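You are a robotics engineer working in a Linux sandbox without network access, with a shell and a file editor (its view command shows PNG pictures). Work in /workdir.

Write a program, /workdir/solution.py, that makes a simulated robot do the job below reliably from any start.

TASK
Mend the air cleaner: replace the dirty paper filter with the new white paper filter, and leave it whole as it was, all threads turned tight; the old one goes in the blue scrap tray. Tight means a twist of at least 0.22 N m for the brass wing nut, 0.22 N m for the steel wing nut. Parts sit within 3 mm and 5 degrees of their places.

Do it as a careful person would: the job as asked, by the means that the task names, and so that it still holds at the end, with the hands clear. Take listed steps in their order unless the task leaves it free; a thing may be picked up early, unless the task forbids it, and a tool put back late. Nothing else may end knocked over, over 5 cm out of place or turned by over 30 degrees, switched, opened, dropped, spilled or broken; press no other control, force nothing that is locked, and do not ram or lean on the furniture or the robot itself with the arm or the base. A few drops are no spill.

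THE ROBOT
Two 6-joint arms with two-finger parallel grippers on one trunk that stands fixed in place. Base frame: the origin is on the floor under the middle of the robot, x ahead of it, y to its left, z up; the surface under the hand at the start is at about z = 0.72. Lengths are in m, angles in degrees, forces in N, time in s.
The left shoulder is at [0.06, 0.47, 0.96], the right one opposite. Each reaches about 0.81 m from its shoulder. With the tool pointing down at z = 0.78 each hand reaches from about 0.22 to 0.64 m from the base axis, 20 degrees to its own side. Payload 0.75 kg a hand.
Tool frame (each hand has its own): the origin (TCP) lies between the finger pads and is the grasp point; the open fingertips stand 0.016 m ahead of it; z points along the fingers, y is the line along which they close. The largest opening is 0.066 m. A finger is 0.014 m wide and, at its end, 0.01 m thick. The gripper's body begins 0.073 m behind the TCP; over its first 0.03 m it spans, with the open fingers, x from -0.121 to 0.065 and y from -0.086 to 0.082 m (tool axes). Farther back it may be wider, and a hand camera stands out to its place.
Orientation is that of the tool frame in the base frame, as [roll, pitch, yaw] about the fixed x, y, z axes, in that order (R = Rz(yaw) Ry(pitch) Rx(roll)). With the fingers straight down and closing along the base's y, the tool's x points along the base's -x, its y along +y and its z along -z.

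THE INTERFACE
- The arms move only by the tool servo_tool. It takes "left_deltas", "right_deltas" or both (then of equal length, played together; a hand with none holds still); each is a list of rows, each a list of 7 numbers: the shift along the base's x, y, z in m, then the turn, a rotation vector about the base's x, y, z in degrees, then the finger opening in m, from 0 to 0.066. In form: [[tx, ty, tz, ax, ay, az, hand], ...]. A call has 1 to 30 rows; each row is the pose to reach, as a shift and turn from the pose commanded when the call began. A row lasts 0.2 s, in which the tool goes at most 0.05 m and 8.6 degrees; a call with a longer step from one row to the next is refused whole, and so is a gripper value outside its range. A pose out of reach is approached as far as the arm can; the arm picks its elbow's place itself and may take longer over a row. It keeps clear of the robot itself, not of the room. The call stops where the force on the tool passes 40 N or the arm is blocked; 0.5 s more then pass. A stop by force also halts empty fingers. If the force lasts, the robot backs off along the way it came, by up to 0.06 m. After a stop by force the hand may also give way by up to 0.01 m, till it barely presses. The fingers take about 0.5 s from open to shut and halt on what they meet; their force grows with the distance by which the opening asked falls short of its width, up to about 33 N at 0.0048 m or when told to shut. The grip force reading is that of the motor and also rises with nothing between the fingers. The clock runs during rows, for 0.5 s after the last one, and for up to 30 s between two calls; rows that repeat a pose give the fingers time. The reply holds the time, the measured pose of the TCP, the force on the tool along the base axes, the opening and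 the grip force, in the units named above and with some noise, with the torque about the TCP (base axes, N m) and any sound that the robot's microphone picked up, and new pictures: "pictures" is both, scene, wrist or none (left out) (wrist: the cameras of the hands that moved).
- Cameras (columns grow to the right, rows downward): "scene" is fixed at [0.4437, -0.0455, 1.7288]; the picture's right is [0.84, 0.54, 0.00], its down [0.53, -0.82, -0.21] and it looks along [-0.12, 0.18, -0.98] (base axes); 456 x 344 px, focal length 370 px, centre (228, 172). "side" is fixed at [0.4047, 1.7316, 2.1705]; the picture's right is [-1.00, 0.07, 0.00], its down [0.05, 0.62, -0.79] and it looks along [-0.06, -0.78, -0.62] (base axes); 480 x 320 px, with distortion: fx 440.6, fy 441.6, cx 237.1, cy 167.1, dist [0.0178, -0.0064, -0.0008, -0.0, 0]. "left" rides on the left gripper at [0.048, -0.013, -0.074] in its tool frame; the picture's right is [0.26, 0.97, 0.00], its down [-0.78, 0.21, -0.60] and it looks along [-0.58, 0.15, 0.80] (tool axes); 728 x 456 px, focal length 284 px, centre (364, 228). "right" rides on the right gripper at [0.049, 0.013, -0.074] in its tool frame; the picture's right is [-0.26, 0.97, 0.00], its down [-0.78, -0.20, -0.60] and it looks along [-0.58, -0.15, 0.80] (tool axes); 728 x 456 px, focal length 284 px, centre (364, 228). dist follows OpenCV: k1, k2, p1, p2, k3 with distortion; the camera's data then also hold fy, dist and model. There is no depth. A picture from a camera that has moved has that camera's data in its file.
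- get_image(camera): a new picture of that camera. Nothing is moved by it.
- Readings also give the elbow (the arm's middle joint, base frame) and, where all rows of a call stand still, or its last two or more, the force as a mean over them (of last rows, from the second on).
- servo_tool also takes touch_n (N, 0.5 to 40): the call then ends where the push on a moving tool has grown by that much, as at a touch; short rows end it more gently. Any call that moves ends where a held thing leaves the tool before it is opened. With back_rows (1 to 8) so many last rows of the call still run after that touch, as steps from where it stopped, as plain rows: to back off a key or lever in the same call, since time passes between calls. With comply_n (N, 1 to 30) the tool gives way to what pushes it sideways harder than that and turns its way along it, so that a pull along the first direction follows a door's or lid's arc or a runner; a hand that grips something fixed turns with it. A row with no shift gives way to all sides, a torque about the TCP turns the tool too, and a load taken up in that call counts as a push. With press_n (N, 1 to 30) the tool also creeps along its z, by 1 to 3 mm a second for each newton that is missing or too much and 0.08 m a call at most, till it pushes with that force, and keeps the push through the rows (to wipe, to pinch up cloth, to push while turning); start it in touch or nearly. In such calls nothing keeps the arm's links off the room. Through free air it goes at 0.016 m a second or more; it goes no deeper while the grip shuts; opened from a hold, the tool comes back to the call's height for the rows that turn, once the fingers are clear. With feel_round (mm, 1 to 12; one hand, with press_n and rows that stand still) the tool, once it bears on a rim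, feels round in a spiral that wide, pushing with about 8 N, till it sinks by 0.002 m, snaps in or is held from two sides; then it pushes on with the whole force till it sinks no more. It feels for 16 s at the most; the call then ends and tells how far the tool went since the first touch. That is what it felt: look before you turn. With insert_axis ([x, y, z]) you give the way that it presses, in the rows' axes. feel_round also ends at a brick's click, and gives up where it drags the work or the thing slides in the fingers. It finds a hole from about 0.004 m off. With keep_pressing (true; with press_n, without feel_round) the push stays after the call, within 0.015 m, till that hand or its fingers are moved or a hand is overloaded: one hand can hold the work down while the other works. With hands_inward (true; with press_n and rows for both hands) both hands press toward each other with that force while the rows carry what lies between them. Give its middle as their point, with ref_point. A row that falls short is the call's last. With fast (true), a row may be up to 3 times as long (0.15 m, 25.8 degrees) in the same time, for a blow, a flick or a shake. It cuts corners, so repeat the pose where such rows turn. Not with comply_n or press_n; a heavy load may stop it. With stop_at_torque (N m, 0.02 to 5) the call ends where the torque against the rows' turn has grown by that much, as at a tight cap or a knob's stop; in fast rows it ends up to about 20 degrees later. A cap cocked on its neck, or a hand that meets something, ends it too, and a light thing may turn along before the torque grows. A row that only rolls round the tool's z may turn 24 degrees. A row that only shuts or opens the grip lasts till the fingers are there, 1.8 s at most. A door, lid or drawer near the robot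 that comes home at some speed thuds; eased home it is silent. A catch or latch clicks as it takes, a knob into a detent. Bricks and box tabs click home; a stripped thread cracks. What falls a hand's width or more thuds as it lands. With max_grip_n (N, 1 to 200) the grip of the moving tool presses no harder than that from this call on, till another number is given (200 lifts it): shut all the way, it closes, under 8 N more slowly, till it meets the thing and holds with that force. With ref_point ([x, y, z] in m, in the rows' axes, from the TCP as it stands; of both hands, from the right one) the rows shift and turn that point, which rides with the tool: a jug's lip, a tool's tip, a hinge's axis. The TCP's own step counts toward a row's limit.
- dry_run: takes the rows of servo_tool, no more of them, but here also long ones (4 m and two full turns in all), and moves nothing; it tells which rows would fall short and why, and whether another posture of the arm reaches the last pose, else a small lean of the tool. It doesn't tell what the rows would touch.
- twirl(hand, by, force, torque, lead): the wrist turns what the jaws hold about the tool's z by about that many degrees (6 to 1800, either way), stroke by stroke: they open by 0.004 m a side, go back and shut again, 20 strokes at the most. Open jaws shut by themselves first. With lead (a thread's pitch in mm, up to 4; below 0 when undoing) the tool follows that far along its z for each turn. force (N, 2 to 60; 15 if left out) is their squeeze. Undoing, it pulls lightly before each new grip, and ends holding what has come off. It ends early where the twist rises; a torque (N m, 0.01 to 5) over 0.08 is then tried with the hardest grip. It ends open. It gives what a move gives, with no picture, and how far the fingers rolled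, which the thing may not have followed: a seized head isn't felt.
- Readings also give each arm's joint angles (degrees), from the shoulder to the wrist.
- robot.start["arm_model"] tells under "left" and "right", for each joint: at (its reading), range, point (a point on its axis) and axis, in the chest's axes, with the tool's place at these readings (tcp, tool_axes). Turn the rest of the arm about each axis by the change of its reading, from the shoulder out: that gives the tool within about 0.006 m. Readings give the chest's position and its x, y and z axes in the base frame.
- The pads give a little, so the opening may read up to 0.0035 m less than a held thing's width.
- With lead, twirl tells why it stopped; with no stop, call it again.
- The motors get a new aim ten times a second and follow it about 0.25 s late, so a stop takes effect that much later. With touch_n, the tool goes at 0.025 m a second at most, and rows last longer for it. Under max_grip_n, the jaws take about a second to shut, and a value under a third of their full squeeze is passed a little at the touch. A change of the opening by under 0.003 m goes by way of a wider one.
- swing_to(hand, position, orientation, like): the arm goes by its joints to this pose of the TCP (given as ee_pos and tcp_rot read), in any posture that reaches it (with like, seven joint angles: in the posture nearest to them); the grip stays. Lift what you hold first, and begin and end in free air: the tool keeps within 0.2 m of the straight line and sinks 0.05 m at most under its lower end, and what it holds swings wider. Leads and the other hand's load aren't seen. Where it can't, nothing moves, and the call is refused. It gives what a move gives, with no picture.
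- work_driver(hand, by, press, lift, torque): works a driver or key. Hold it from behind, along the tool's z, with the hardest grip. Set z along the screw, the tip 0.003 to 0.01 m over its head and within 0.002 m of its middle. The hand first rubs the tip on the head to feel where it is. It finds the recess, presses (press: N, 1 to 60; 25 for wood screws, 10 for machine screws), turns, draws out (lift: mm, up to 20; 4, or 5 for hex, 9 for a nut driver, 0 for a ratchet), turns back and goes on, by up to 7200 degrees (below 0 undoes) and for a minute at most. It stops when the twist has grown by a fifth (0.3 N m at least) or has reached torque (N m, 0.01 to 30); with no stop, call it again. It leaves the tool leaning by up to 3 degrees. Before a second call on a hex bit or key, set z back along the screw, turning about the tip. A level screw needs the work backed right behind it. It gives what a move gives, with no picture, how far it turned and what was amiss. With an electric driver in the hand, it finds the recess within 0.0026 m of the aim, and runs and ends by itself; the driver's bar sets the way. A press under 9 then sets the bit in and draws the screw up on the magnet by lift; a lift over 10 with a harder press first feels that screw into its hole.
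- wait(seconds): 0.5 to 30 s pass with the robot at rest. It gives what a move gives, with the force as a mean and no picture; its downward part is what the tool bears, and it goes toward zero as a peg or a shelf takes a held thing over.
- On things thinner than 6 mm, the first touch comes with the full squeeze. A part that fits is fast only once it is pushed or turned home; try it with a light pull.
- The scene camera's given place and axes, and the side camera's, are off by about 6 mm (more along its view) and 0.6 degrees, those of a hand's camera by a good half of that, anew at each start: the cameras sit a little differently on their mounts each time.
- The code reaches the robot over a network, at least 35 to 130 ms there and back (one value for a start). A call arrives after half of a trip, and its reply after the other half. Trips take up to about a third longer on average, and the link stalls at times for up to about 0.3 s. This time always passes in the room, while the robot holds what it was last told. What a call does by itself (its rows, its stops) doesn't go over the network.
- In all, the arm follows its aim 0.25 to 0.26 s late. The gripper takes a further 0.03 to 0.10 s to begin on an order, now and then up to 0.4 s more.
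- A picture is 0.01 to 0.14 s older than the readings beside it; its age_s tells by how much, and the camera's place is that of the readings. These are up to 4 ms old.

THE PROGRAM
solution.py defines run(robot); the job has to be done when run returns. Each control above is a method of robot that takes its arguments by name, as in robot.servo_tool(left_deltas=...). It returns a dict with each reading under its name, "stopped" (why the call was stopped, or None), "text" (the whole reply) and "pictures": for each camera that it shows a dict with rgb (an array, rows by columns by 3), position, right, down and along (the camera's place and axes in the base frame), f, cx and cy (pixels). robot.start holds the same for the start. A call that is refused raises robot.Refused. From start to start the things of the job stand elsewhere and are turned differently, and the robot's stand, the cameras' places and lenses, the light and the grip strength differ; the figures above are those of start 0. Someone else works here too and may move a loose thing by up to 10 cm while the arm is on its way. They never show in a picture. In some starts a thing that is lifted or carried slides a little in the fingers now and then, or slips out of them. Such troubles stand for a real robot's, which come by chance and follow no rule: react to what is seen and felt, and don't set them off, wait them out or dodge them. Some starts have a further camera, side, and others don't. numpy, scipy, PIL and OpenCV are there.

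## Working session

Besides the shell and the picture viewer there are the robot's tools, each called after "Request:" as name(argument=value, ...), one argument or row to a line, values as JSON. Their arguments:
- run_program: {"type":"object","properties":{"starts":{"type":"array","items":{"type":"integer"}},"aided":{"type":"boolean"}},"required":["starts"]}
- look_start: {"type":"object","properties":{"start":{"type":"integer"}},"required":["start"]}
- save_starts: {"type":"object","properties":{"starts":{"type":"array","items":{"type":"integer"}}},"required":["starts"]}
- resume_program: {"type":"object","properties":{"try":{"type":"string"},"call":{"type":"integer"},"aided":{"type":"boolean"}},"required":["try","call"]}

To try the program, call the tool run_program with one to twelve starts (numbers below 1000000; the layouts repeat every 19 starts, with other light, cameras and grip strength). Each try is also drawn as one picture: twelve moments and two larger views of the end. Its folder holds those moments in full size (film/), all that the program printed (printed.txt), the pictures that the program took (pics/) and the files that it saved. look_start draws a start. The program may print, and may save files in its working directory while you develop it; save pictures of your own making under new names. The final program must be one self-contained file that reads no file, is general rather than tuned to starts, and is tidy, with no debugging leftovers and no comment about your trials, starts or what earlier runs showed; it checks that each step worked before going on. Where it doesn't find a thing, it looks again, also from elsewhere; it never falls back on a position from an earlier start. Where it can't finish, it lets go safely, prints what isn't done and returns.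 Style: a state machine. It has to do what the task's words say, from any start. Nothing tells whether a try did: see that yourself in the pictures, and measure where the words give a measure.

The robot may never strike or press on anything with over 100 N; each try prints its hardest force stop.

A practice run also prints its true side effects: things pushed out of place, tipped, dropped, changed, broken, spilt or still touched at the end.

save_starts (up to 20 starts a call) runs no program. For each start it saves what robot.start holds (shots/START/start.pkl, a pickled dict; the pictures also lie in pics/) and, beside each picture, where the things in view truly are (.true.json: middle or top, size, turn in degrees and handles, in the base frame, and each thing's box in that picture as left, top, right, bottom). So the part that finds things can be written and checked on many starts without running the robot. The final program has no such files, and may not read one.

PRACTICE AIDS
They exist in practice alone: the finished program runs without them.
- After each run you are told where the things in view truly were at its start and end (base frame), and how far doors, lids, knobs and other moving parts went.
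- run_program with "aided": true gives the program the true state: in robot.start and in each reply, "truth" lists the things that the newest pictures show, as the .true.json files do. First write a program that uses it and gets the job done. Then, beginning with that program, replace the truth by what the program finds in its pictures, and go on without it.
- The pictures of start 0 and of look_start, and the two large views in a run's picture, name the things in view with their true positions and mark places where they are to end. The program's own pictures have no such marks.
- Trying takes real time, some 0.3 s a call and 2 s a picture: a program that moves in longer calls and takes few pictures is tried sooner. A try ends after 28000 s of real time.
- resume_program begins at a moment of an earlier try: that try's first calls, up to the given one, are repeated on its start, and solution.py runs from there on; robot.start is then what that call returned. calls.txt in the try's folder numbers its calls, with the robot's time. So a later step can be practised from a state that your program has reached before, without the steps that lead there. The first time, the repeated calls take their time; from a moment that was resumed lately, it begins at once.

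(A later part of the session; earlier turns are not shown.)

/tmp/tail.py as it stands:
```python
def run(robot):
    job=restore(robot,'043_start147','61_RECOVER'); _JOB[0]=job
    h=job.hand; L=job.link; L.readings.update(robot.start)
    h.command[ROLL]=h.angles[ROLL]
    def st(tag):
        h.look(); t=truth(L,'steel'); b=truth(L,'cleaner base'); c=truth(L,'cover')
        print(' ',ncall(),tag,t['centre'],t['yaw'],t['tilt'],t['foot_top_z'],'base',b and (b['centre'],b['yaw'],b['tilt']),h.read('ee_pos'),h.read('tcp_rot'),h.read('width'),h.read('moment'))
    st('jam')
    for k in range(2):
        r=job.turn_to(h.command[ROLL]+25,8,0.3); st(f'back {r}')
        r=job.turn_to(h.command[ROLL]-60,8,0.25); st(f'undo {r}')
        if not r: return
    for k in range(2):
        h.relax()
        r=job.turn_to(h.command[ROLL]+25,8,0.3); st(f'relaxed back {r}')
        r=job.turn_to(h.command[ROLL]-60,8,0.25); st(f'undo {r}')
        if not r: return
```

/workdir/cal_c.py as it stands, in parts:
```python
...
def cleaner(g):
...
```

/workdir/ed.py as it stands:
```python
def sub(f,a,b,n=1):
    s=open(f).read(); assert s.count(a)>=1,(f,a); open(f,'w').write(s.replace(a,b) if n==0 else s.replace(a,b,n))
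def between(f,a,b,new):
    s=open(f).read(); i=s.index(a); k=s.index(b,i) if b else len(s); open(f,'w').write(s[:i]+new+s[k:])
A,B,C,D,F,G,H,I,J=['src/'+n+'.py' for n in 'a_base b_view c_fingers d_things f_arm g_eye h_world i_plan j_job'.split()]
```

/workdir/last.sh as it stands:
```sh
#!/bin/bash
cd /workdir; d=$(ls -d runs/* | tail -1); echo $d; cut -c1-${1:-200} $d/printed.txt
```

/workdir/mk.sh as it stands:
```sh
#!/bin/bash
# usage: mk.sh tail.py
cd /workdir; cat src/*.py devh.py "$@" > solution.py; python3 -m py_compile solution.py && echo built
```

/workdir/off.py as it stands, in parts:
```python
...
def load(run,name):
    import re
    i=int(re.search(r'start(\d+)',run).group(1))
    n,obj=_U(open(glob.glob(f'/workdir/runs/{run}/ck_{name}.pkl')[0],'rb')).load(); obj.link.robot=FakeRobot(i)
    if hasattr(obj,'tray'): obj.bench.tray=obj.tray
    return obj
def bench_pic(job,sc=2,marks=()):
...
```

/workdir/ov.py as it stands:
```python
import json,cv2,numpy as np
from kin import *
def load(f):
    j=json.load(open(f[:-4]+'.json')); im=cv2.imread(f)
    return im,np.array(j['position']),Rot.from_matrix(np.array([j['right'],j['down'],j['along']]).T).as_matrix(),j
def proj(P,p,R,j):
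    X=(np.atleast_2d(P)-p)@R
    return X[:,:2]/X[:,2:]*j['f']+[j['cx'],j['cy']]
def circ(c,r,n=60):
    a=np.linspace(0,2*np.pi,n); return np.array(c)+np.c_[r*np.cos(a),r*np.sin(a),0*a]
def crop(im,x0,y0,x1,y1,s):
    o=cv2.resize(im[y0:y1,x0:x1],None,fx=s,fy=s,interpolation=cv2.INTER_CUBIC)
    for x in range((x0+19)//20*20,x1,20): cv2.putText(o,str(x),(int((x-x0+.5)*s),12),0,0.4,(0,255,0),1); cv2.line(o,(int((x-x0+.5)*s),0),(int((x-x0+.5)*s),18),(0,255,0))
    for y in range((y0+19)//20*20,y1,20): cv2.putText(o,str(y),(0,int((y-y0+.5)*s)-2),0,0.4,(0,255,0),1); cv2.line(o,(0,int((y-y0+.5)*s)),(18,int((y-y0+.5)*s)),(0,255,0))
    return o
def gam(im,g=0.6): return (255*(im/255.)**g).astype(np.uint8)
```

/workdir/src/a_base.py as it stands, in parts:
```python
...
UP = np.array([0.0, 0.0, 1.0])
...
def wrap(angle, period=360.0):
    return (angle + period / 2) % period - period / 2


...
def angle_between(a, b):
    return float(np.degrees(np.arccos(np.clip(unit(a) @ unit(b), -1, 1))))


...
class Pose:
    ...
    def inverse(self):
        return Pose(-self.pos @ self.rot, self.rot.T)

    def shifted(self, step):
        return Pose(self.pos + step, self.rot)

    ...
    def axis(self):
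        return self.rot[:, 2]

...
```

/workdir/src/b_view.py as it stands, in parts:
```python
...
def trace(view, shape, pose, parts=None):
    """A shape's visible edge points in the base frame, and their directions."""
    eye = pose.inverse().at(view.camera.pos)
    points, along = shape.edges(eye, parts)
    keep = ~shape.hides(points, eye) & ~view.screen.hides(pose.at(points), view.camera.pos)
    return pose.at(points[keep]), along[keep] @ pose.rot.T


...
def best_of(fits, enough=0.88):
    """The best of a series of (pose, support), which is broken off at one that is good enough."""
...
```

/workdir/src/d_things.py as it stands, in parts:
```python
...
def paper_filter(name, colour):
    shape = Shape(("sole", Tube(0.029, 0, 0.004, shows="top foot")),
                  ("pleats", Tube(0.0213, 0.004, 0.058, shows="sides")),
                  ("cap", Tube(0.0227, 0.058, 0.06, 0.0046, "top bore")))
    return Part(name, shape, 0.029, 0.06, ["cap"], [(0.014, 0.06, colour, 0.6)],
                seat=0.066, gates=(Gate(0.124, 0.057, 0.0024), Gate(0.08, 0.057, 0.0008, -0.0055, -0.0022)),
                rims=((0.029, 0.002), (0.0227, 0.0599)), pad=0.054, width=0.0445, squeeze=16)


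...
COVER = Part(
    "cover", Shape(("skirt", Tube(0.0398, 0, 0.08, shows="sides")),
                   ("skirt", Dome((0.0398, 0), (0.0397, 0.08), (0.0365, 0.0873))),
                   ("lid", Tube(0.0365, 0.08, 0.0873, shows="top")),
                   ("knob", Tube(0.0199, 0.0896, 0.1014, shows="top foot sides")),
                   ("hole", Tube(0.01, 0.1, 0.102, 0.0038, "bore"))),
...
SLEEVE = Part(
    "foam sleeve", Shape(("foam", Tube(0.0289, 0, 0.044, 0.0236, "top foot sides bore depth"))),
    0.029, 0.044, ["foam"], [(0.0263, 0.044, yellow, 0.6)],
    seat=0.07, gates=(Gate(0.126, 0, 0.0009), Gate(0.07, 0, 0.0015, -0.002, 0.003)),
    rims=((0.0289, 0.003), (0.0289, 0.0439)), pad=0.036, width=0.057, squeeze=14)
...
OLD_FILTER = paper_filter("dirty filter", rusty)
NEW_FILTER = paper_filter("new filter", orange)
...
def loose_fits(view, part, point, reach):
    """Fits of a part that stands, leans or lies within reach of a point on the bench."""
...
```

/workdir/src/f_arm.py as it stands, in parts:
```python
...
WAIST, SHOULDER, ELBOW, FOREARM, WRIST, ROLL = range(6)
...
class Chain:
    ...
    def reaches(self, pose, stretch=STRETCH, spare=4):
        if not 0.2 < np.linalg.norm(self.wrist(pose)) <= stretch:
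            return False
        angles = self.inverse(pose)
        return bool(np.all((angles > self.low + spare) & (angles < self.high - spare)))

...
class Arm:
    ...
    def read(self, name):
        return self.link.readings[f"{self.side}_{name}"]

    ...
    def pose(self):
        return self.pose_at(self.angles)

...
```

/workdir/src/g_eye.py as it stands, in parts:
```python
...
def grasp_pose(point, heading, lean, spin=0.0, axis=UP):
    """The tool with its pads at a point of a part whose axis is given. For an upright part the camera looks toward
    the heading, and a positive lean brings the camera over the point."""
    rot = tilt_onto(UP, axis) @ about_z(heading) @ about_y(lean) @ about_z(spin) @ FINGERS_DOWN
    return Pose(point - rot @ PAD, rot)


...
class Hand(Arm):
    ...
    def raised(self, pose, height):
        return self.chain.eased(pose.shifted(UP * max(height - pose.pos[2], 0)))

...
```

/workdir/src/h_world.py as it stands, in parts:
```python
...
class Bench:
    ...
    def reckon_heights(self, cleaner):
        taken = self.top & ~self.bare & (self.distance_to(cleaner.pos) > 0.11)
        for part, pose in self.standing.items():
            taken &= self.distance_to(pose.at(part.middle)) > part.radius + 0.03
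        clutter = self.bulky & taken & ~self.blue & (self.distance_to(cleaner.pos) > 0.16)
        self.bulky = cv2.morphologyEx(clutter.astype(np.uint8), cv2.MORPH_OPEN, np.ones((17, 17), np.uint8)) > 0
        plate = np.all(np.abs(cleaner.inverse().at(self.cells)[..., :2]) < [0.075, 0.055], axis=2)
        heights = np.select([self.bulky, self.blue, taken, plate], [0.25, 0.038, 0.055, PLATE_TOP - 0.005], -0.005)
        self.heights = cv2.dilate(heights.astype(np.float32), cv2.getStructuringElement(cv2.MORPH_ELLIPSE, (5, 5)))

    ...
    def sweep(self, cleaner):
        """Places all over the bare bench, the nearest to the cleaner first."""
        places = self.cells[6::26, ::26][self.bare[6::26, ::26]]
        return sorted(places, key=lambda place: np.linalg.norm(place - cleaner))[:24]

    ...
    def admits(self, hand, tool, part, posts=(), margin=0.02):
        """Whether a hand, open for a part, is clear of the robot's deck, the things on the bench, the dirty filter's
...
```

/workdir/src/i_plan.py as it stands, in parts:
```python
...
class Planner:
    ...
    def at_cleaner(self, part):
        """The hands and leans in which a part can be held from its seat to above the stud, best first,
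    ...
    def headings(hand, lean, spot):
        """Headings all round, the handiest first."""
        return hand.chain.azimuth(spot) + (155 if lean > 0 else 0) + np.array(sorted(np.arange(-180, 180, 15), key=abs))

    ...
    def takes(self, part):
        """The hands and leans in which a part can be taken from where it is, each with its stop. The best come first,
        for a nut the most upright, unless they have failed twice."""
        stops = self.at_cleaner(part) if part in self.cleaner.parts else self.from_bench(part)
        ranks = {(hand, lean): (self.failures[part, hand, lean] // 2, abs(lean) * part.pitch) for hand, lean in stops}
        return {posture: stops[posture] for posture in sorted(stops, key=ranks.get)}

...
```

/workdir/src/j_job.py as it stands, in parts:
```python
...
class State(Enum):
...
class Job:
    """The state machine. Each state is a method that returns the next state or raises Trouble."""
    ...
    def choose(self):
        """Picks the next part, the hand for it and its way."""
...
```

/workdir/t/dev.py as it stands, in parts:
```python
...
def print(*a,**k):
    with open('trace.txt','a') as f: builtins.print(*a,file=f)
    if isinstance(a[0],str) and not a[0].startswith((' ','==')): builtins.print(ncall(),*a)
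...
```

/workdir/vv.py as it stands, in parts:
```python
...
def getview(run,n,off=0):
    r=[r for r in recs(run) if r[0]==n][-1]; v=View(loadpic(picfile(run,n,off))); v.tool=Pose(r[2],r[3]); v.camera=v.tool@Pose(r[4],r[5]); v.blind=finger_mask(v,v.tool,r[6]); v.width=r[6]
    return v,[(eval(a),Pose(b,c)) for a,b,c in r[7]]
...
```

```bash
cd /workdir && paste tmp/c1.txt tmp/c2.txt | sed 's/array//g'
```

```text
1_0 57 l 0.87 (2, ([-0.2,  1. , -0.1]))	1_0 57 l 0.87 (2, ([-0.2,  1. , -0.1]))
1_0 59 l 0.74 (4, ([-0.1,  1. , -0.1]))	1_0 59 l 0.74 (4, ([-0.1,  1. , -0.1]))
1_0 72 r 0.00 None	1_0 72 r 0.00 None
1_0 184 l 0.78 (4, ([-0.1,  1. , -0.1]))	1_0 184 l 0.78 (4, ([-0.1,  1. , -0.1]))
1_0 363 l 0.75 (10, ([-0.6,  0.8, -0.1]))	1_0 363 l 0.75 (10, ([-0.6,  0.8, -0.1]))
1_0 365 l 0.79 (10, ([-0.6,  0.8, -0.1]))	1_0 365 l 0.79 (10, ([-0.6,  0.8, -0.1]))
1_0 367 l 0.74 (10, ([-0.6,  0.8, -0.1]))	1_0 367 l 0.74 (10, ([-0.6,  0.8, -0.1]))
1_0 569 l 0.83 (11, ([-1. ,  0.2, -0. ]))	1_0 569 l 0.83 (11, ([-1. ,  0.2, -0. ]))
1_0 571 l 0.80 (4, ([-1. ,  0.2, -0.1]))	1_0 571 l 0.80 (4, ([-1. ,  0.2, -0.1]))
1_0 573 l 0.84 (3, ([-1. ,  0.2, -0.1]))	1_0 573 l 0.84 (3, ([-1. ,  0.2, -0.1]))
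1_0 625 l 0.82 (16, ([-0.3,  1. , -0.1]))	1_0 625 l 0.82 (16, ([-0.3,  1. , -0.1]))
1_0 636 r 0.00 None	1_0 636 r 0.00 None
1_2 56 l 0.96 (0, ([ 0.2,  1. , -0.1]))	1_2 56 l 0.96 (0, ([ 0.2,  1. , -0.1]))
1_4 118 l 0.81 (17, ([ 0. ,  1. , -0.1]))	1_4 118 l 0.81 (17, ([ 0. ,  1. , -0.1]))
2_0 56 l 0.64 (8, ([-0.2,  1. , -0.1]))	2_0 56 l 0.89 (1, ([-0.2,  1. , -0.1]))
2_0 70 r 0.00 None	2_0 70 r 0.00 None
2_0 76 l 0.85 (2, ([-0.1,  1. , -0.1]))	2_0 76 l 0.86 (2, ([-0.1,  1. , -0.1]))
2_0 123 l 0.59 (4, ([ 1. , -0.1, -0.1]))	2_0 123 l 0.96 (4, ([ 1. , -0.1, -0.1]))
2_0 143 l 0.43 (39, ([0., 0., 1.]))	2_0 143 l 0.89 (7, ([ 1. , -0.1, -0.1]))
2_0 145 l 0.61 (1, ([ 1. , -0.1,  0.1]))	2_0 145 l 0.81 (2, ([ 1. , -0.1,  0.2]))
2_3 76 l 0.99 (2, ([-0.7, -0.7, -0.1]))	2_3 76 l 0.99 (2, ([-0.7, -0.7, -0.1]))
2_3 123 l 0.92 (3, ([-0.1,  1. , -0.1]))	2_3 123 l 0.92 (3, ([-0.1,  1. , -0.1]))
2_3 171 l 0.79 (16, ([-0.6, -0.8, -0.1]))	2_3 171 l 0.79 (16, ([-0.6, -0.8, -0.1]))
2_3 229 l 0.91 (15, ([-0. ,  1. , -0.1]))	2_3 229 l 0.91 (15, ([-0. ,  1. , -0.1]))
2_3 275 l 0.97 (3, ([-1. , -0.2, -0.1]))	2_3 275 l 0.97 (3, ([-1. , -0.2, -0.1]))
2_8 55 l 0.83 (1, ([-1. ,  0. , -0.1]))	2_8 55 l 0.83 (1, ([-1. ,  0. , -0.1]))
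2_8 114 l 0.77 (4, ([-0.1,  1. , -0. ]))	2_8 114 l 0.77 (4, ([-0.1,  1. , -0. ]))
2_8 170 l 0.89 (1, ([-0.8, -0.6, -0.1]))	2_8 170 l 0.89 (1, ([-0.8, -0.6, -0.1]))
2_8 227 l 0.95 (1, ([-0.1,  1. , -0.1]))	2_8 227 l 0.95 (1, ([-0.1,  1. , -0.1]))
2_8 275 l 0.98 (2, ([-1. , -0.2, -0.1]))	2_8 275 l 0.98 (2, ([-1. , -0.2, -0.1]))
2_11 54 l 0.96 (4, ([ 0.6,  0.8, -0.1]))	2_11 54 l 0.96 (4, ([ 0.6,  0.8, -0.1]))
2_11 154 l 0.97 (6, ([-0.5,  0.8, -0.1]))	2_11 154 l 0.97 (6, ([-0.5,  0.8, -0.1]))
2_11 249 l 0.99 (4, ([ 0.3,  0.9, -0.1]))	2_11 249 l 0.99 (4, ([ 0.3,  0.9, -0.1]))
	
real	0m54.552s	
user	0m53.433s	
sys	0m0.435s	
```

```bash
cd /workdir && python3 - <<'EOF'
from ed import *
sub(D,'rims=((0.029, 0.002), (0.0227, 0.0599))','rims=((0.029, 0.002), (0.019, 0.06))')
EOF
cat > t/fp3.py <<'EOF'
exec(open('/workdir/t/lying.py').read())
half=int(sys.argv[1]); words={OLD_FILTER:'dirty',NEW_FILTER:'white',SLEEVE:'foam',COVER:'cover'}
out=[]
for run in ('052_start0','051_start0','035_start42','039_start57'):
    T=open(f'runs/{run}/trace.txt').read(); seen=set()
    for m in re.finditer(r' (\d+) loose (\w+) at \[([^\]]*)\] (.*)',T):
        p=np.array(list(map(float,m[3].split())))/1000; key=(m[2],tuple(np.round(p[:2]*20)))
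        if key not in seen: seen.add(key); out.append((run,int(m[1]),p))
print(len(out))
for run,n,p in out[half::2]:
    try: v,_=getview(run,n)
    except Exception as e: continue
    s=''
    for part,w in words.items():
        P,sup=best_of(loose_fits(v,part,p,0.09),0.86)
        if sup>0.6: s+=f" | {w} {sup:.2f} {(P.pos*1000).round()} t{angle_between(P.axis,UP) if P else 0:.0f}"
    if s: print(run,n,s,flush=True)
EOF
(time timeout 560 python3 t/fp3.py 0) > tmp/c1.txt 2>&1 &
timeout 560 python3 t/fp3.py 1 > tmp/c2.txt 2>&1; wait; cat tmp/c1.txt tmp/c2.txt | sort -k1,1 -k2,2n
```

```text
035_start42 124  | cover 0.68 [ 696. -307.  764.] t101
035_start42 128  | cover 0.62 [329. 101. 770.] t98
039_start57 14  | dirty 0.94 [397. 320. 717.] t1 | white 0.94 [397. 320. 717.] t1
039_start57 737  | dirty 0.62 [431.  43. 744.] t30 | white 0.68 [431.  43. 744.] t30 | cover 0.67 [377.  44. 758.] t62
039_start57 741  | dirty 0.98 [ 402. -161.  724.] t0
051_start0 14  | white 0.94 [398. 320. 716.] t1
051_start0 55  | dirty 0.77 [267.  48. 748.] t77 | cover 0.68 [235.  79. 758.] t63
051_start0 57  | dirty 0.87 [580.  78. 747.] t95 | white 0.87 [580.  78. 747.] t95
051_start0 59  | dirty 0.74 [578.  77. 746.] t96 | white 0.74 [578.  77. 746.] t96
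051_start0 63  | cover 0.62 [698. 581. 768.] t78
051_start0 65  | cover 0.67 [435.  59. 777.] t98
051_start0 70  | cover 0.72 [275. 112. 762.] t78
051_start0 74  | cover 0.67 [444.  35. 779.] t98
051_start0 184  | dirty 0.78 [580.  80. 746.] t95 | white 0.78 [580.  80. 746.] t95
051_start0 365  | dirty 0.79 [476. 265. 738.] t93 | white 0.79 [476. 265. 738.] t93
051_start0 367  | dirty 0.74 [475. 264. 739.] t93 | white 0.74 [475. 264. 739.] t93
051_start0 369  | cover 0.73 [735. 534. 752.] t60
051_start0 569  | dirty 0.84 [352. 236. 737.] t93 | white 0.84 [352. 236. 737.] t93
052_start0 14  | dirty 0.66 [408. 321. 714.] t8 | white 0.94 [398. 320. 716.] t1
052_start0 56  | dirty 0.89 [577.  80. 748.] t95 | white 0.89 [577.  80. 748.] t95
052_start0 60  | cover 0.68 [734. 534. 752.] t60
052_start0 62  | cover 0.60 [741. 732. 776.] t98
052_start0 65  | cover 0.64 [397.  19. 774.] t97
052_start0 76  | dirty 0.86 [575.  78. 750.] t97 | white 0.86 [575.  78. 750.] t97
052_start0 123  | dirty 0.96 [440. 229. 745.] t95 | white 0.96 [440. 229. 745.] t95
052_start0 143  | dirty 0.89 [440. 226. 744.] t95 | white 0.89 [440. 226. 744.] t95
052_start0 145  | dirty 0.80 [439. 231. 739.] t80 | white 0.81 [439. 231. 739.] t80
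052_start0 188  | foam 0.77 [804. 287. 740.] t48 | cover 0.65 [840. 156. 743.] t31
052_start0 193  | cover 0.62 [ 841. -181.  741.] t31
052_start0 201  | foam 0.82 [795. 336. 743.] t51
50
50
real	4m43.245s
sys	0m0.390s
user	4m40.853s
```

```bash
cd /workdir && python3 - <<'EOF'
from ed import *
sub(H,'key=lambda place: np.linalg.norm(place - cleaner))[:24]','key=lambda place: np.linalg.norm(place - cleaner))[:16]')
EOF
grep -H -i -E "slip|not in the fingers|left the tool" runs/*/printed.txt | sed 's#runs/##; s#/printed.txt##' | cut -c1-150 | tail -50; ls runs | wc -l; ls runs | cut -c1-3 | uniq -c | awk '{printf "%s:%s ",$2,$1}'
```

```text
014_start9:17 stroke 4 [0.4063, 0.1511, 0.9106] [-179.4, -1.7, 71.2] F [-0.3, -0.1, 0.5] M [0.15, 0.29, -0.02] w 0.0136 13.8 j7 -65.2 stopped in row 1
027_start5:275 LIFT_OFF: the left arm stopped: stopped in row 2 (left hand): the held thing left the tool; the commanded pose is now the measured one
028_start6:344 PICK_UP: the left arm stopped: stopped in row 4 (left hand): the held thing left the tool; the commanded pose is now the measured one
030_start25:75 SET_DOWN: the steel wing nut has slipped out of the fingers
030_start25:446 TIGHTEN: the brass wing nut has slipped out of the fingers
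030_start28:587 PUT_ON: the left arm stopped: stopped in row 7 (left hand): the held thing left the tool; the commanded pose is now the measured one
030_start33:542 TIGHTEN: the brass wing nut has slipped out of the fingers
030_start36:61 UNSCREW: the steel wing nut has slipped out of the fingers
030_start36:824 PUT_ON: the right arm stopped: stopped in row 2 (right hand): the held thing left the tool; the commanded pose is now the measured one
031_start53:98 LIFT_OFF: the left arm stopped: stopped in row 2 (left hand): the held thing left the tool; the commanded pose is now the measured one
039_start58:319 PUT_ON: the left arm stopped: stopped in row 8 (left hand): the held thing left the tool; the commanded pose is now the measured one
039_start58:554 PICK_UP: the left arm stopped: stopped in row 4 (left hand): the held thing left the tool; the commanded pose is now the measured one
039_start71:111 LIFT_OFF: the right arm stopped: stopped in row 2 (right hand): the held thing left the tool; the commanded pose is now the measured o
039_start71:332 LIFT_OFF: the dirty filter has slipped out of the fingers
039_start71:333 RECOVER: the right arm stopped: stopped in row 1 (right hand): the held thing left the tool; the commanded pose is now the measured on
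047_start53:354 PUT_ON: the left arm stopped: stopped in row 10 (left hand): the held thing left the tool; the commanded pose is now the measured one
047_start71:341 PUT_ON: the left arm stopped: stopped in row 8 (left hand): the held thing left the tool; the commanded pose is now the measured one
049_start147:52 LIFT_OFF: the right arm stopped: stopped in row 2 (right hand): the held thing left the tool; the commanded pose is now the measured o
049_start173:291 LIFT_OFF: the dirty filter has slipped out of the fingers
049_start173:292 RECOVER: the right arm stopped: stopped in row 1 (right hand): the held thing left the tool; the commanded pose is now the measured o
049_start175:296 LIFT_OFF: the dirty filter has slipped out of the fingers
049_start175:297 RECOVER: the right arm stopped: stopped in row 1 (right hand): the held thing left the tool; the commanded pose is now the measured o
049_start183:333 PICK_UP: the left arm stopped: stopped in row 5 (left hand): the held thing left the tool; the commanded pose is now the measured one
146
002:1 003:1 004:1 005:1 006:1 007:4 008:1 009:1 010:1 011:1 012:1 013:1 014:1 015:1 016:1 017:1 018:1 019:1 020:1 021:1 022:3 023:1 025:1 026:12 027:3 028:3 029:3 030:6 031:8 032:7 033:1 034:1 035:1 036:1 037:1 038:2 039:8 040:8 041:1 043:8 044:1 045:1 046:1 047:10 048:1 049:10 050:12 051:4 052:4 
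```

```bash
cd /workdir && cat > /tmp/plan.py <<'EOF'
PLAN=[(COVER,1),(SLEEVE,2)]
MOST_TROUBLES=2
_step3=Job.step
def _step4(self):
    if time.time()-_T0>1250 and self.state is not State.LEAVE:
        print('TIME CAP'); self.state=State.LEAVE; return
    _step3(self)
Job.step=_step4
EOF
./mk.sh t/dev.py /tmp/plan.py t/topple.py
```

```text
built
```

Request:
run_program(
  starts=[1,10],
  aided=true,
)

```text
start 1: the program ran to its end; ended at 748 s after 384 calls; force stops 0; side effects: none; picture: runs/053_start1/film.png
truly, at the start (base frame, m): white paper filter middle [0.279, 0.331, 0.75], turned -74.0 degrees; air cleaner cover middle [0.255, 0.15, 0.837], turned -90.0 degrees; steel wing nut middle [0.255, 0.15, 0.897], turned -90.0 degrees; scrap top [0.25, -0.05, 0.724], turned -90.0 degrees; nut driver middle [0.54, -0.4, 0.735], turned -92.0 degrees; microfibre cloth middle [0.291, -0.371, 0.723]; tape measure middle [0.56, -0.59, 0.753], turned -80.0 degrees; cross screwdriver middle [0.61, -0.41, 0.735], turned -87.0 degrees; torch middle [0.495, -0.18, 0.742], turned -90.0 degrees; air cleaner base middle [0.255, 0.15, 0.81], turned -90.0 degrees
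truly, at the end (base frame, m): white paper filter middle [0.279, 0.331, 0.75], turned -74.0 degrees; yellow foam sleeve middle [0.413, 0.345, 0.742], turned -42.0 degrees; brass wing nut middle [0.255, 0.149, 0.855], turned -90.0 degrees; air cleaner cover middle [0.401, 0.199, 0.771], turned -95.0 degrees; steel wing nut middle [0.383, 0.042, 0.729], turned 104.0 degrees; dirty paper filter middle [0.255, 0.149, 0.816], turned -90.0 degrees; scrap top [0.25, -0.05, 0.724], turned -90.0 degrees; air cleaner base middle [0.255, 0.149, 0.81], turned -90.0 degrees; microfibre cloth middle [0.291, -0.371, 0.723]; tape measure middle [0.56, -0.59, 0.753], turned -80.0 degrees; nut driver middle [0.54, -0.4, 0.735], turned -92.0 degrees; blue scrap tray middle [0.25, -0.05, 0.735], turned -90.0 degrees
146 CYCLE cover 0 ok in 15 calls
190 CYCLE cover 1 ok in 41 calls
278 CYCLE foam sleeve 0 ok in 15 calls
320 CYCLE foam sleeve 1 ok in 38 calls
369 CYCLE foam sleeve 2 ok in 46 calls

start 10: the program ran to its end; ended at 841 s after 299 calls; force stops 0; side effects: none; picture: runs/053_start10/film.png
truly, at the start (base frame, m): white paper filter middle [0.428, 0.299, 0.75], turned -90.0 degrees; air cleaner cover middle [0.305, 0.1, 0.837], turned -90.0 degrees; steel wing nut middle [0.305, 0.1, 0.897], turned -90.0 degrees; scrap top [0.3, -0.1, 0.724], turned -90.0 degrees; blue scrap tray middle [0.3, -0.1, 0.735], turned -90.0 degrees; air cleaner base middle [0.305, 0.1, 0.81], turned -90.0 degrees
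truly, at the end (base frame, m): white paper filter middle [0.428, 0.299, 0.75], turned -90.0 degrees; yellow foam sleeve middle [0.306, 0.099, 0.812], turned -90.0 degrees; brass wing nut middle [0.305, 0.1, 0.855], turned -90.0 degrees; air cleaner cover middle [0.541, 0.115, 0.76], turned -1.0 degrees; steel wing nut middle [0.31, 0.257, 0.729], turned 158.0 degrees; dirty paper filter middle [0.305, 0.1, 0.816], turned -90.0 degrees; scrap top [0.3, -0.1, 0.724], turned -90.0 degrees; air cleaner base middle [0.305, 0.1, 0.81], turned -90.0 degrees; microfibre cloth middle [0.34, -0.421, 0.723]; blue scrap tray middle [0.3, -0.1, 0.735], turned -90.0 degrees; plug-in light middle [0.828, -0.03, 0.736], turned -90.0 degrees; wire nut middle [0.794, -0.095, 0.725], turned 110.0 degrees; torch middle [0.545, -0.23, 0.742], turned -90.0 degrees; nut driver middle [0.59, -0.45, 0.735], turned -92.0 degrees
truly, parts that move: top left small parts cabinet drawer slides from 0 (shut) to 125 (open) mm: 0 at the start, 0 to 0 on the way, 0 at the end; second left small parts cabinet drawer slides from 0 (shut) to 125 (open) mm: 0 at the start, 0 to 0 on the way, 0 at the end
154 CYCLE cover 0 ok in 16 calls
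181 CHOOSE: no hand can take the cover to its next place
276 SURVEY: the cover is not to be seen
299 TIME CAP
299 CYCLE cover 1 FAILED in 142 calls
```

```bash
cd /workdir; awk '/CYCLE cover 0/{f=1} f' runs/053_start10/trace.txt | grep -E "^==|CYCLE|plan|search|: the|loose|: no" | cut -c1-170 | head -32; grep -E "search|plan|CYCLE" runs/053_start1/trace.txt | cut -c1-170; python3 vv.py 053_start10 $(awk '/CYCLE cover 0/{f=1} f' runs/053_start10/trace.txt | grep loose | awk '{print $1}' | head -4 | paste -sd,) 2 - 1
```

```text
CYCLE cover 0 ok in 16 calls
== 157 RECOVER cover sim 325 real 550
== 161 SURVEY cover sim 330 real 553
 179 loose left at [381. 153. 720.] (array([263.9,  90.5, 762.2]), array([ 0.99,  0.07, -0.11])) 0.33 0.25 0.49 0.28 .. 18 .. 0.57 0.51 0.64 0.52 0.61
 181 loose left at [557.2 118.5 720. ] (array([547.2,  66.6, 759.2]), array([-0.04,  1.  ,  0.01])) 0.39 0.34 0.25 0.7 0.8 0.46 0.49 0.89
 181 search cover (array([547.2,  66.6, 759.2]), array([-0.04,  1.  ,  0.01]), 76)  T cover [541 115] z-17 t90 | base [0.305, 0.1] y-90.0
== 181 CHOOSE cover sim 400 real 678
CHOOSE: no hand can take the cover to its next place
   plan left lean 20 take 131 [0.5648 0.2482 0.7228]  leave 99 None
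== 181 RECOVER cover sim 400 real 696
== 185 SURVEY cover sim 432 real 720
 198 loose left at [380.1 153.  720. ] (array([326.8, 128.1, 766.1]), array([-0.18, -0.98, -0.11])) 0.41 0.27 0.3 0.31 .. 18 .. 0.57 0.44 0.61 0.43 0.56
 200 loose left at [557.9 118.1 720. ] (array([546. ,  66.8, 759.2]), array([-0.04,  1.  , -0.02])) 0.35 0.3 0.25 0.75 .. 15 .. 0.38 0.38 0.4 0.52 0.45
 204 loose right at [ 632.6 -183.2  720. ] (array([ 646.6, -189. ,  760.3]), array([ 0.71, -0.69, -0.16])) 0.2 0.24 0.22 0.24 .. 18 .. 0.52 0.64 0.55 0.6 0.51
 208 loose left at [313.4 104.4 719.6] (array([283.4,  81.2, 754.7]), array([-0.97, -0.07,  0.23])) 0.45 0.3 0.36 0.39 .. 18 .. 0.65 0.43 0.55 0.42 0.46
 213 loose right at [380.1 153.  720. ] (array([390.7,  73.4, 753.9]), array([0.85, 0.13, 0.51])) 0.43 0.53 0.49 0.53 .. 13 .. 0.42 0.48 0.41 0.49 0.56
 215 loose right at [557.9 118.1 720. ] (array([607. ,  83.3, 747.5]), array([0.64, 0.36, 0.68])) 0.5 0.55 0.55 0.49 .. 12 .. 0.51 0.55 0.46 0.55 0.52
 217 loose right at [313.4 104.4 719.6] (array([265.9,  95.2, 765. ]), array([ 0.81,  0.56, -0.16])) 0.28 0.38 0.27 0.42 .. 16 .. 0.68 0.58 0.49 0.47 0.57
 221 loose left at [390. 110. 720.] (array([261.8, 129.4, 780.1]), array([ 0.75, -0.65, -0.12])) 0.41 0.33 0.36 0.33 .. 17 .. 0.44 0.58 0.45 0.41 0.62
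 225 loose right at [260. -20. 720.] (array([322.5,  50.6, 768.4]), array([-0.99, -0.07, -0.09])) 0.43 0.47 0.46 0.41 .. 18 .. 0.42 0.44 0.48 0.45 0.44
 229 loose left at [260. 240. 720.] (array([159.1, 155.3, 764. ]), array([0.98, 0.07, 0.2 ])) 0.34 0.51 0.41 0.1 .. 18 .. 0.4 0.23 0.36 0.49 0.44
 233 loose right at [390. -20. 720.] (array([315.2,  59.7, 769.1]), array([ 0.05, -0.99, -0.1 ])) 0.45 0.43 0.39 0.36 .. 17 .. 0.56 0.58 0.51 0.46 0.52
 237 loose left at [390. 240. 720.] (array([286.6, 240.6, 756.3]), array([ 0.27, -0.83,  0.48])) 0.39 0.43 0.26 0.27 .. 18 .. 0.32 0.4 0.33 0.44 0.3
 241 loose right at [520. -20. 720.] (array([537. , 108.7, 755. ]), array([-0.3 , -0.79,  0.53])) 0.42 0.35 0.43 0.52 .. 14 .. 0.42 0.47 0.43 0.42 0.48
 245 loose left at [520. 240. 720.] (array([554.6, 105.3, 754.6]), array([-0.3 ,  0.83,  0.47])) 0.42 0.41 0.39 0.48 .. 13 .. 0.41 0.36 0.44 0.44 0.32
 249 loose right at [ 390. -150.  720.] (array([ 252.7, -126.7,  764.8]), array([ 0.96,  0.27, -0.01])) 0.37 0.49 0.4 0.43 .. 13 .. 0.41 0.43 0.33 0.39 0.62
 253 loose left at [260. 370. 720.] (array([220.3, 384.4, 763. ]), array([ 0.02, -0.98,  0.19])) 0.25 0.12 0.27 0.14 .. 17 .. 0.37 0.48 0.36 0.25 0.38
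 255 loose left at [390. 370. 720.] (array([429.5, 230.5, 773.4]), array([ 0.05,  0.99, -0.14])) 0.38 0.38 0.34 0.38 .. 12 .. 0.32 0.39 0.34 0.23 0.38
 259 loose right at [ 520. -150.  720.] (array([ 419. , -223.1,  762.6]), array([ 0.98,  0.19, -0.07])) 0.37 0.46 0.51 0.48 .. 13 .. 0.44 0.53 0.48 0.49 0.44
 263 loose left at [520. 370. 720.] (array([571.7, 235.8, 762.2]), array([0.09, 0.97, 0.25])) 0.25 0.32 0.34 0.32 0.32 0.29 0.26
 265 loose left at [650. 110. 720.] (array([731.4, 135.8, 745.6]), array([ 0.06, -0.85,  0.53])) 0.56 0.39 0.38 0.42 .. 12 .. 0.42 0.37 0.45 0.35 0.45
 270 loose right at [650. -20. 720.] (array([660.8, -49.6, 755.8]), array([0.87, 0.02, 0.5 ])) 0.57 0.45 0.53 0.48 .. 12 .. 0.4 0.46 0.5 0.51 0.46
 14 search new filter (array([279.1, 336.1, 718.2]), array([ 0.01, -0.  ,  1.  ]), 0)  T white [279 331] z0 t0 | base [0.255, 0.15] y-90.0
   plan left lean 0 take -57 None  leave -52 [0.385 0.055 0.72 ]
   plan left lean 20 take 98 None  leave 135 [0.46  0.325 0.72 ]
   plan left lean 20 take 135 [0.4611 0.3237 0.7204]  leave 77 None
CYCLE cover 0 ok in 15 calls
 173 search cover (array([479.6, 350.2, 758.9]), array([-0.28,  0.96,  0.  ]), 94)  T cover [463 398] z-17 t90 | base [0.255, 0.149] y-90.0
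   plan left lean 46 take -86 [0.4796 0.3502 0.7619] slanting leave 78 None
CYCLE cover 1 ok in 41 calls
   plan left lean 20 take 77 None  leave 97 [ 0.4   -0.065  0.72 ]
   plan left lean 20 take 97 [ 0.3977 -0.0642  0.7206]  leave 77 None
CYCLE foam sleeve 0 ok in 15 calls
 302 search foam sleeve (array([410.6, 314. , 718. ]), array([-0.01,  0.  ,  1.  ]), 0)  T foam [406 305] z0 t0 | base [0.255, 0.149] y-90.0
   plan left lean 20 take 101 [0.4106 0.314  0.721 ]  leave 78 None
CYCLE foam sleeve 1 ok in 38 calls
 347 search foam sleeve (array([539.2,  18.6, 713.5]), array([-0.,  0.,  1.]), 0)  T foam [534  11] z0 t0 | base [0.255, 0.149] y-90.0
   plan left lean 28 take 112 [0.5392 0.0186 0.7201]  leave 78 None
CYCLE foam sleeve 2 ok in 46 calls
```

View /workdir/tmp/a.png

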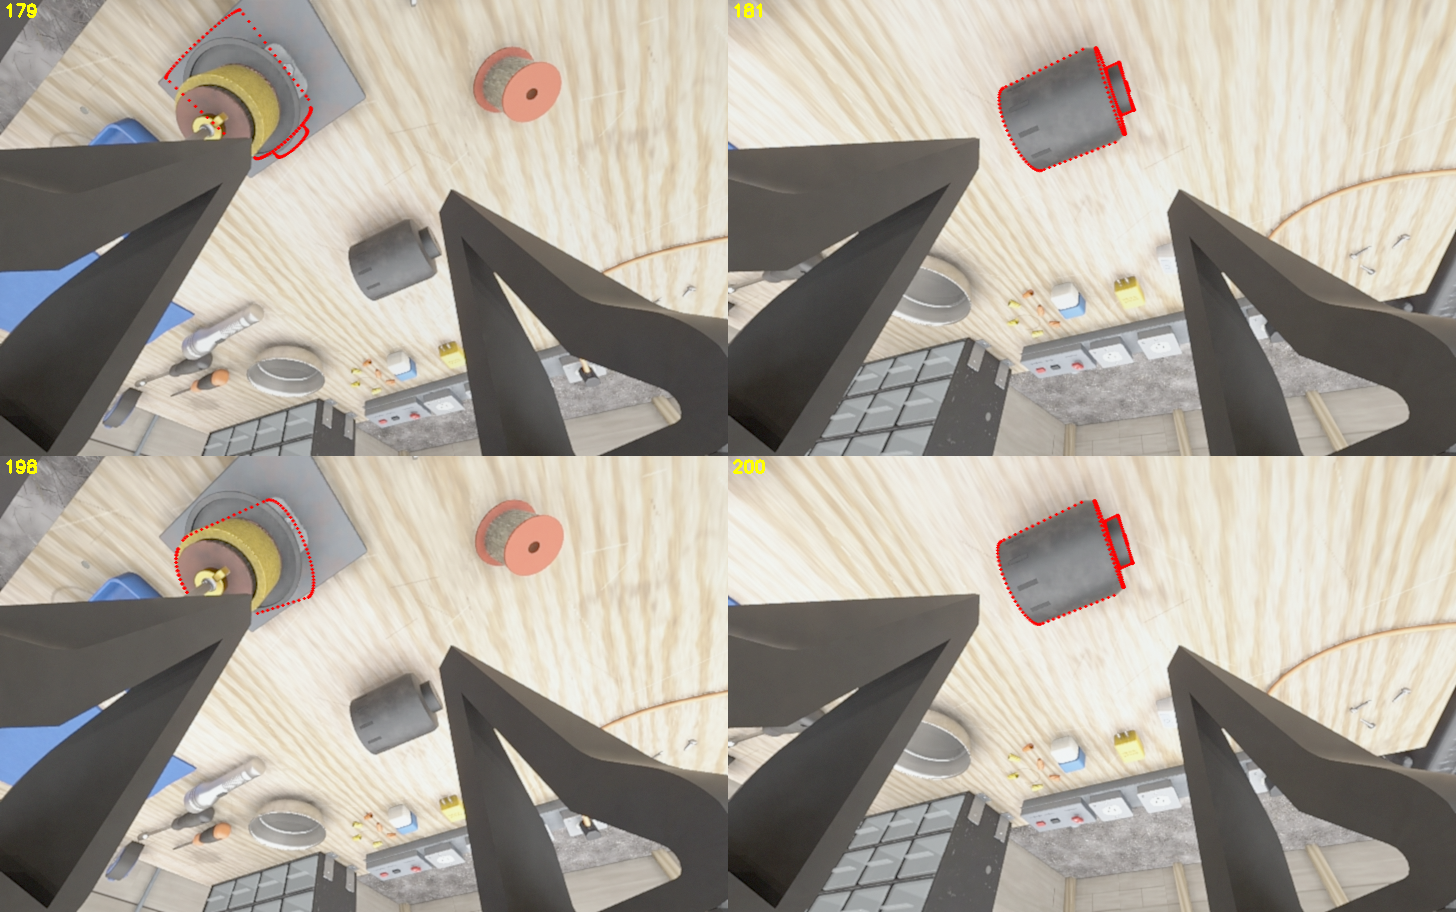

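```bash
cd /workdir && cat > /tmp/q.py <<'EOF'
exec(open('/workdir/off.py').read())
job=load('053_start10','181_CHOOSE'); P=job.planner; part=COVER; pose=job.bench.standing[part]
print(pose.pos,pose.axis,{p.name:q.pos.round(3) for p,q in job.bench.standing.items()})
print('cleaner',[(h.side,l) for h,l in P.at_cleaner(part)])
print('takes',[(h.side,l) for h,l in P.takes(part)])
hand=job.hands[0]; axis=pose.axis; spot=pose.pos+UP*0.003
for lean in (20,35,46,60,70):
  for heading in P.headings(hand,lean,spot):
    tool=grasp_pose(spot+axis*part.pad,heading,lean,axis=axis)
    if abs(tool.rot[2,1])<0.5:
        way=-tool.axis; near=[tool.shifted(way*g) for g in (-0.01,0.06)]
        ang=np.array([hand.chain.inverse(p) for p in near+[hand.raised(near[1],z) for z in (0.92,1.02)]])
        print(lean,round(wrap(heading)),tool.axis.round(2),[hand.chain.reaches(p,0.592) for p in near],[job.bench.admits(hand,tool.shifted(way*g),part,job.cleaner.posts,0.008) for g in (0,0.04)],ang[:,WRIST].min().round(),np.abs(ang[:,[FOREARM,ROLL]]).max(0).round())
cv2.imwrite('tmp/a.png',bench_pic(job,3))
EOF
python3 /tmp/q.py
```

```text
[0.5472 0.0666 0.7592] [-0.0432  0.999   0.0073] {'new filter': array([0.429, 0.305, 0.717]), 'steel wing nut': array([0.312, 0.261, 0.72 ]), 'cover': array([0.547, 0.067, 0.759])}
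cleaner [('left', 20), ('left', 46), ('right', 46), ('left', 0)]
takes []
20 115 [ 0.17 -0.94  0.31] [False, False] [False, False] 91.0 [121.  67.]
20 100 [ 0.09 -0.94  0.33] [False, False] [False, False] 94.0 [117.  56.]
20 85 [-0.   -0.94  0.33] [False, False] [False, False] 96.0 [113.  45.]
20 70 [-0.09 -0.95  0.31] [False, False] [False, False] 97.0 [108.  35.]
20 -110 [ 0.17 -0.93 -0.32] [True, True] [False, False] 60.0 [ 99. 167.]
20 -95 [ 0.08 -0.93 -0.35] [True, True] [False, False] 62.0 [ 91. 146.]
20 -80 [-0.01 -0.94 -0.35] [True, True] [False, False] 66.0 [ 85. 126.]
20 -65 [-0.09 -0.94 -0.32] [True, True] [False, True] 72.0 [ 81. 107.]
35 115 [ 0.26 -0.81  0.52] [False, False] [False, False] 99.0 [135.  60.]
35 100 [ 0.11 -0.82  0.56] [False, False] [False, False] 103.0 [130.  51.]
35 85 [-0.04 -0.83  0.56] [False, False] [False, False] 103.0 [124.  48.]
35 70 [-0.18 -0.83  0.53] [False, False] [False, False] 103.0 [119.  37.]
35 -110 [ 0.25 -0.81 -0.54] [True, True] [False, False] 43.0 [ 94. 161.]
35 -95 [ 0.11 -0.81 -0.58] [True, True] [False, False] 49.0 [ 78. 133.]
35 -80 [-0.04 -0.82 -0.57] [True, True] [False, True] 59.0 [ 69. 111.]
35 -65 [-0.19 -0.82 -0.53] [True, True] [False, False] 70.0 [64. 93.]
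46 115 [ 0.31 -0.69  0.66] [False, False] [False, False] 106.0 [147.  57.]
46 100 [ 0.13 -0.69  0.71] [False, False] [False, False] 106.0 [141.  53.]
46 85 [-0.06 -0.7   0.71] [False, False] [False, False] 104.0 [135.  47.]
46 70 [-0.24 -0.71  0.66] [False, False] [False, False] 111.0 [127.  41.]
46 -110 [ 0.3  -0.68 -0.67] [True, True] [False, False] 31.0 [ 86. 149.]
46 -95 [ 0.12 -0.68 -0.72] [True, True] [False, True] 42.0 [ 64. 118.]
46 -80 [-0.07 -0.69 -0.72] [True, True] [False, False] 57.0 [54. 98.]
46 -65 [-0.25 -0.7  -0.67] [True, True] [False, False] 73.0 [51. 82.]
60 115 [ 0.36 -0.49  0.79] [False, False] [False, False] 109.0 [163.  57.]
60 100 [ 0.14 -0.5   0.85] [False, False] [False, False] 104.0 [156.  55.]
60 85 [-0.08 -0.51  0.86] [False, False] [False, False] 113.0 [147.  48.]
60 70 [-0.3  -0.52  0.8 ] [False, False] [False, False] 115.0 [140.  48.]
60 -110 [ 0.35 -0.48 -0.81] [True, True] [False, True] 20.0 [ 54. 114.]
60 -95 [ 0.13 -0.49 -0.86] [True, True] [False, True] 39.0 [38. 93.]
60 -80 [-0.1  -0.5  -0.86] [True, True] [False, True] 59.0 [35. 81.]
60 -65 [-0.32 -0.51 -0.8 ] [False, True] [False, False] 81.0 [39. 70.]
70 115 [ 0.38 -0.33  0.86] [False, False] [False, False] 105.0 [174.  59.]
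70 100 [ 0.14 -0.34  0.93] [False, False] [False, False] 109.0 [165.  55.]
70 85 [-0.1  -0.35  0.93] [False, False] [False, False] 119.0 [156.  51.]
70 70 [-0.34 -0.36  0.87] [False, False] [False, False] 114.0 [149.  49.]
70 -110 [ 0.37 -0.32 -0.87] [True, True] [False, True] 20.0 [15. 74.]
70 -95 [ 0.13 -0.33 -0.93] [True, True] [False, True] 42.0 [20. 75.]
70 -80 [-0.11 -0.34 -0.93] [True, True] [False, True] 65.0 [23. 71.]
70 -65 [-0.35 -0.35 -0.87] [False, False] [False, False] 90.0 [31. 62.]
```

```bash
cd /workdir && python3 - <<'EOF'
from ed import *
sub(H,'> part.radius + 0.03\n','> part.radius + 0.03 + 0.4 * part.height * pose.tilted\n')
EOF
cat > /tmp/q.py <<'EOF'
exec(open('/workdir/off.py').read())
job=load('053_start10','181_CHOOSE'); P=job.planner; part=COVER
job.bench.reckon_heights(job.cleaner.pose)
print('takes',[(h.side,l) for h,l in P.takes(part)])
print(job.choose(), job.plan.hand.side, job.plan.lean, job.plan.take, job.plan.leave)
EOF
python3 /tmp/q.py; awk 'length>120{print FILENAME": "FNR}' src/*.py
```

```text
takes [('left', 46), ('left', 40), ('left', 50), ('left', 60), ('left', -70), ('left', 70), ('left', -77), ('left', 30), ('left', 35), ('left', 25), ('left', -45), ('left', -52), ('left', -60)]
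State.PICK_UP left 46 Stop(heading=280.38598866215466, spot=array([0.5472, 0.0666, 0.7622]), slanting=True, axis=array([-0.0432,  0.999 ,  0.0073])) Stop(heading=99.79704101141044, spot=None, slanting=False, axis=array([0., 0., 1.]))
```

```bash
cd /workdir && cat src/*.py > solution.py && python3 -m py_compile solution.py && (python3 -m pyflakes solution.py 2>/dev/null; true) && awk 'length>120' solution.py | wc -l && grep -n "print(\|open(\|pickle\|truth" solution.py; cp solution.py old/final_v2.py; rm -rf old/src_v2; cp -r src old/src_v2; wc -l solution.py
```

```text
0
1556:            print(f"{self.state.name}: {trouble}")
2064:        print("not done: " + ", ".join(missing) if missing else "the air cleaner is mended")
2071 solution.py
```

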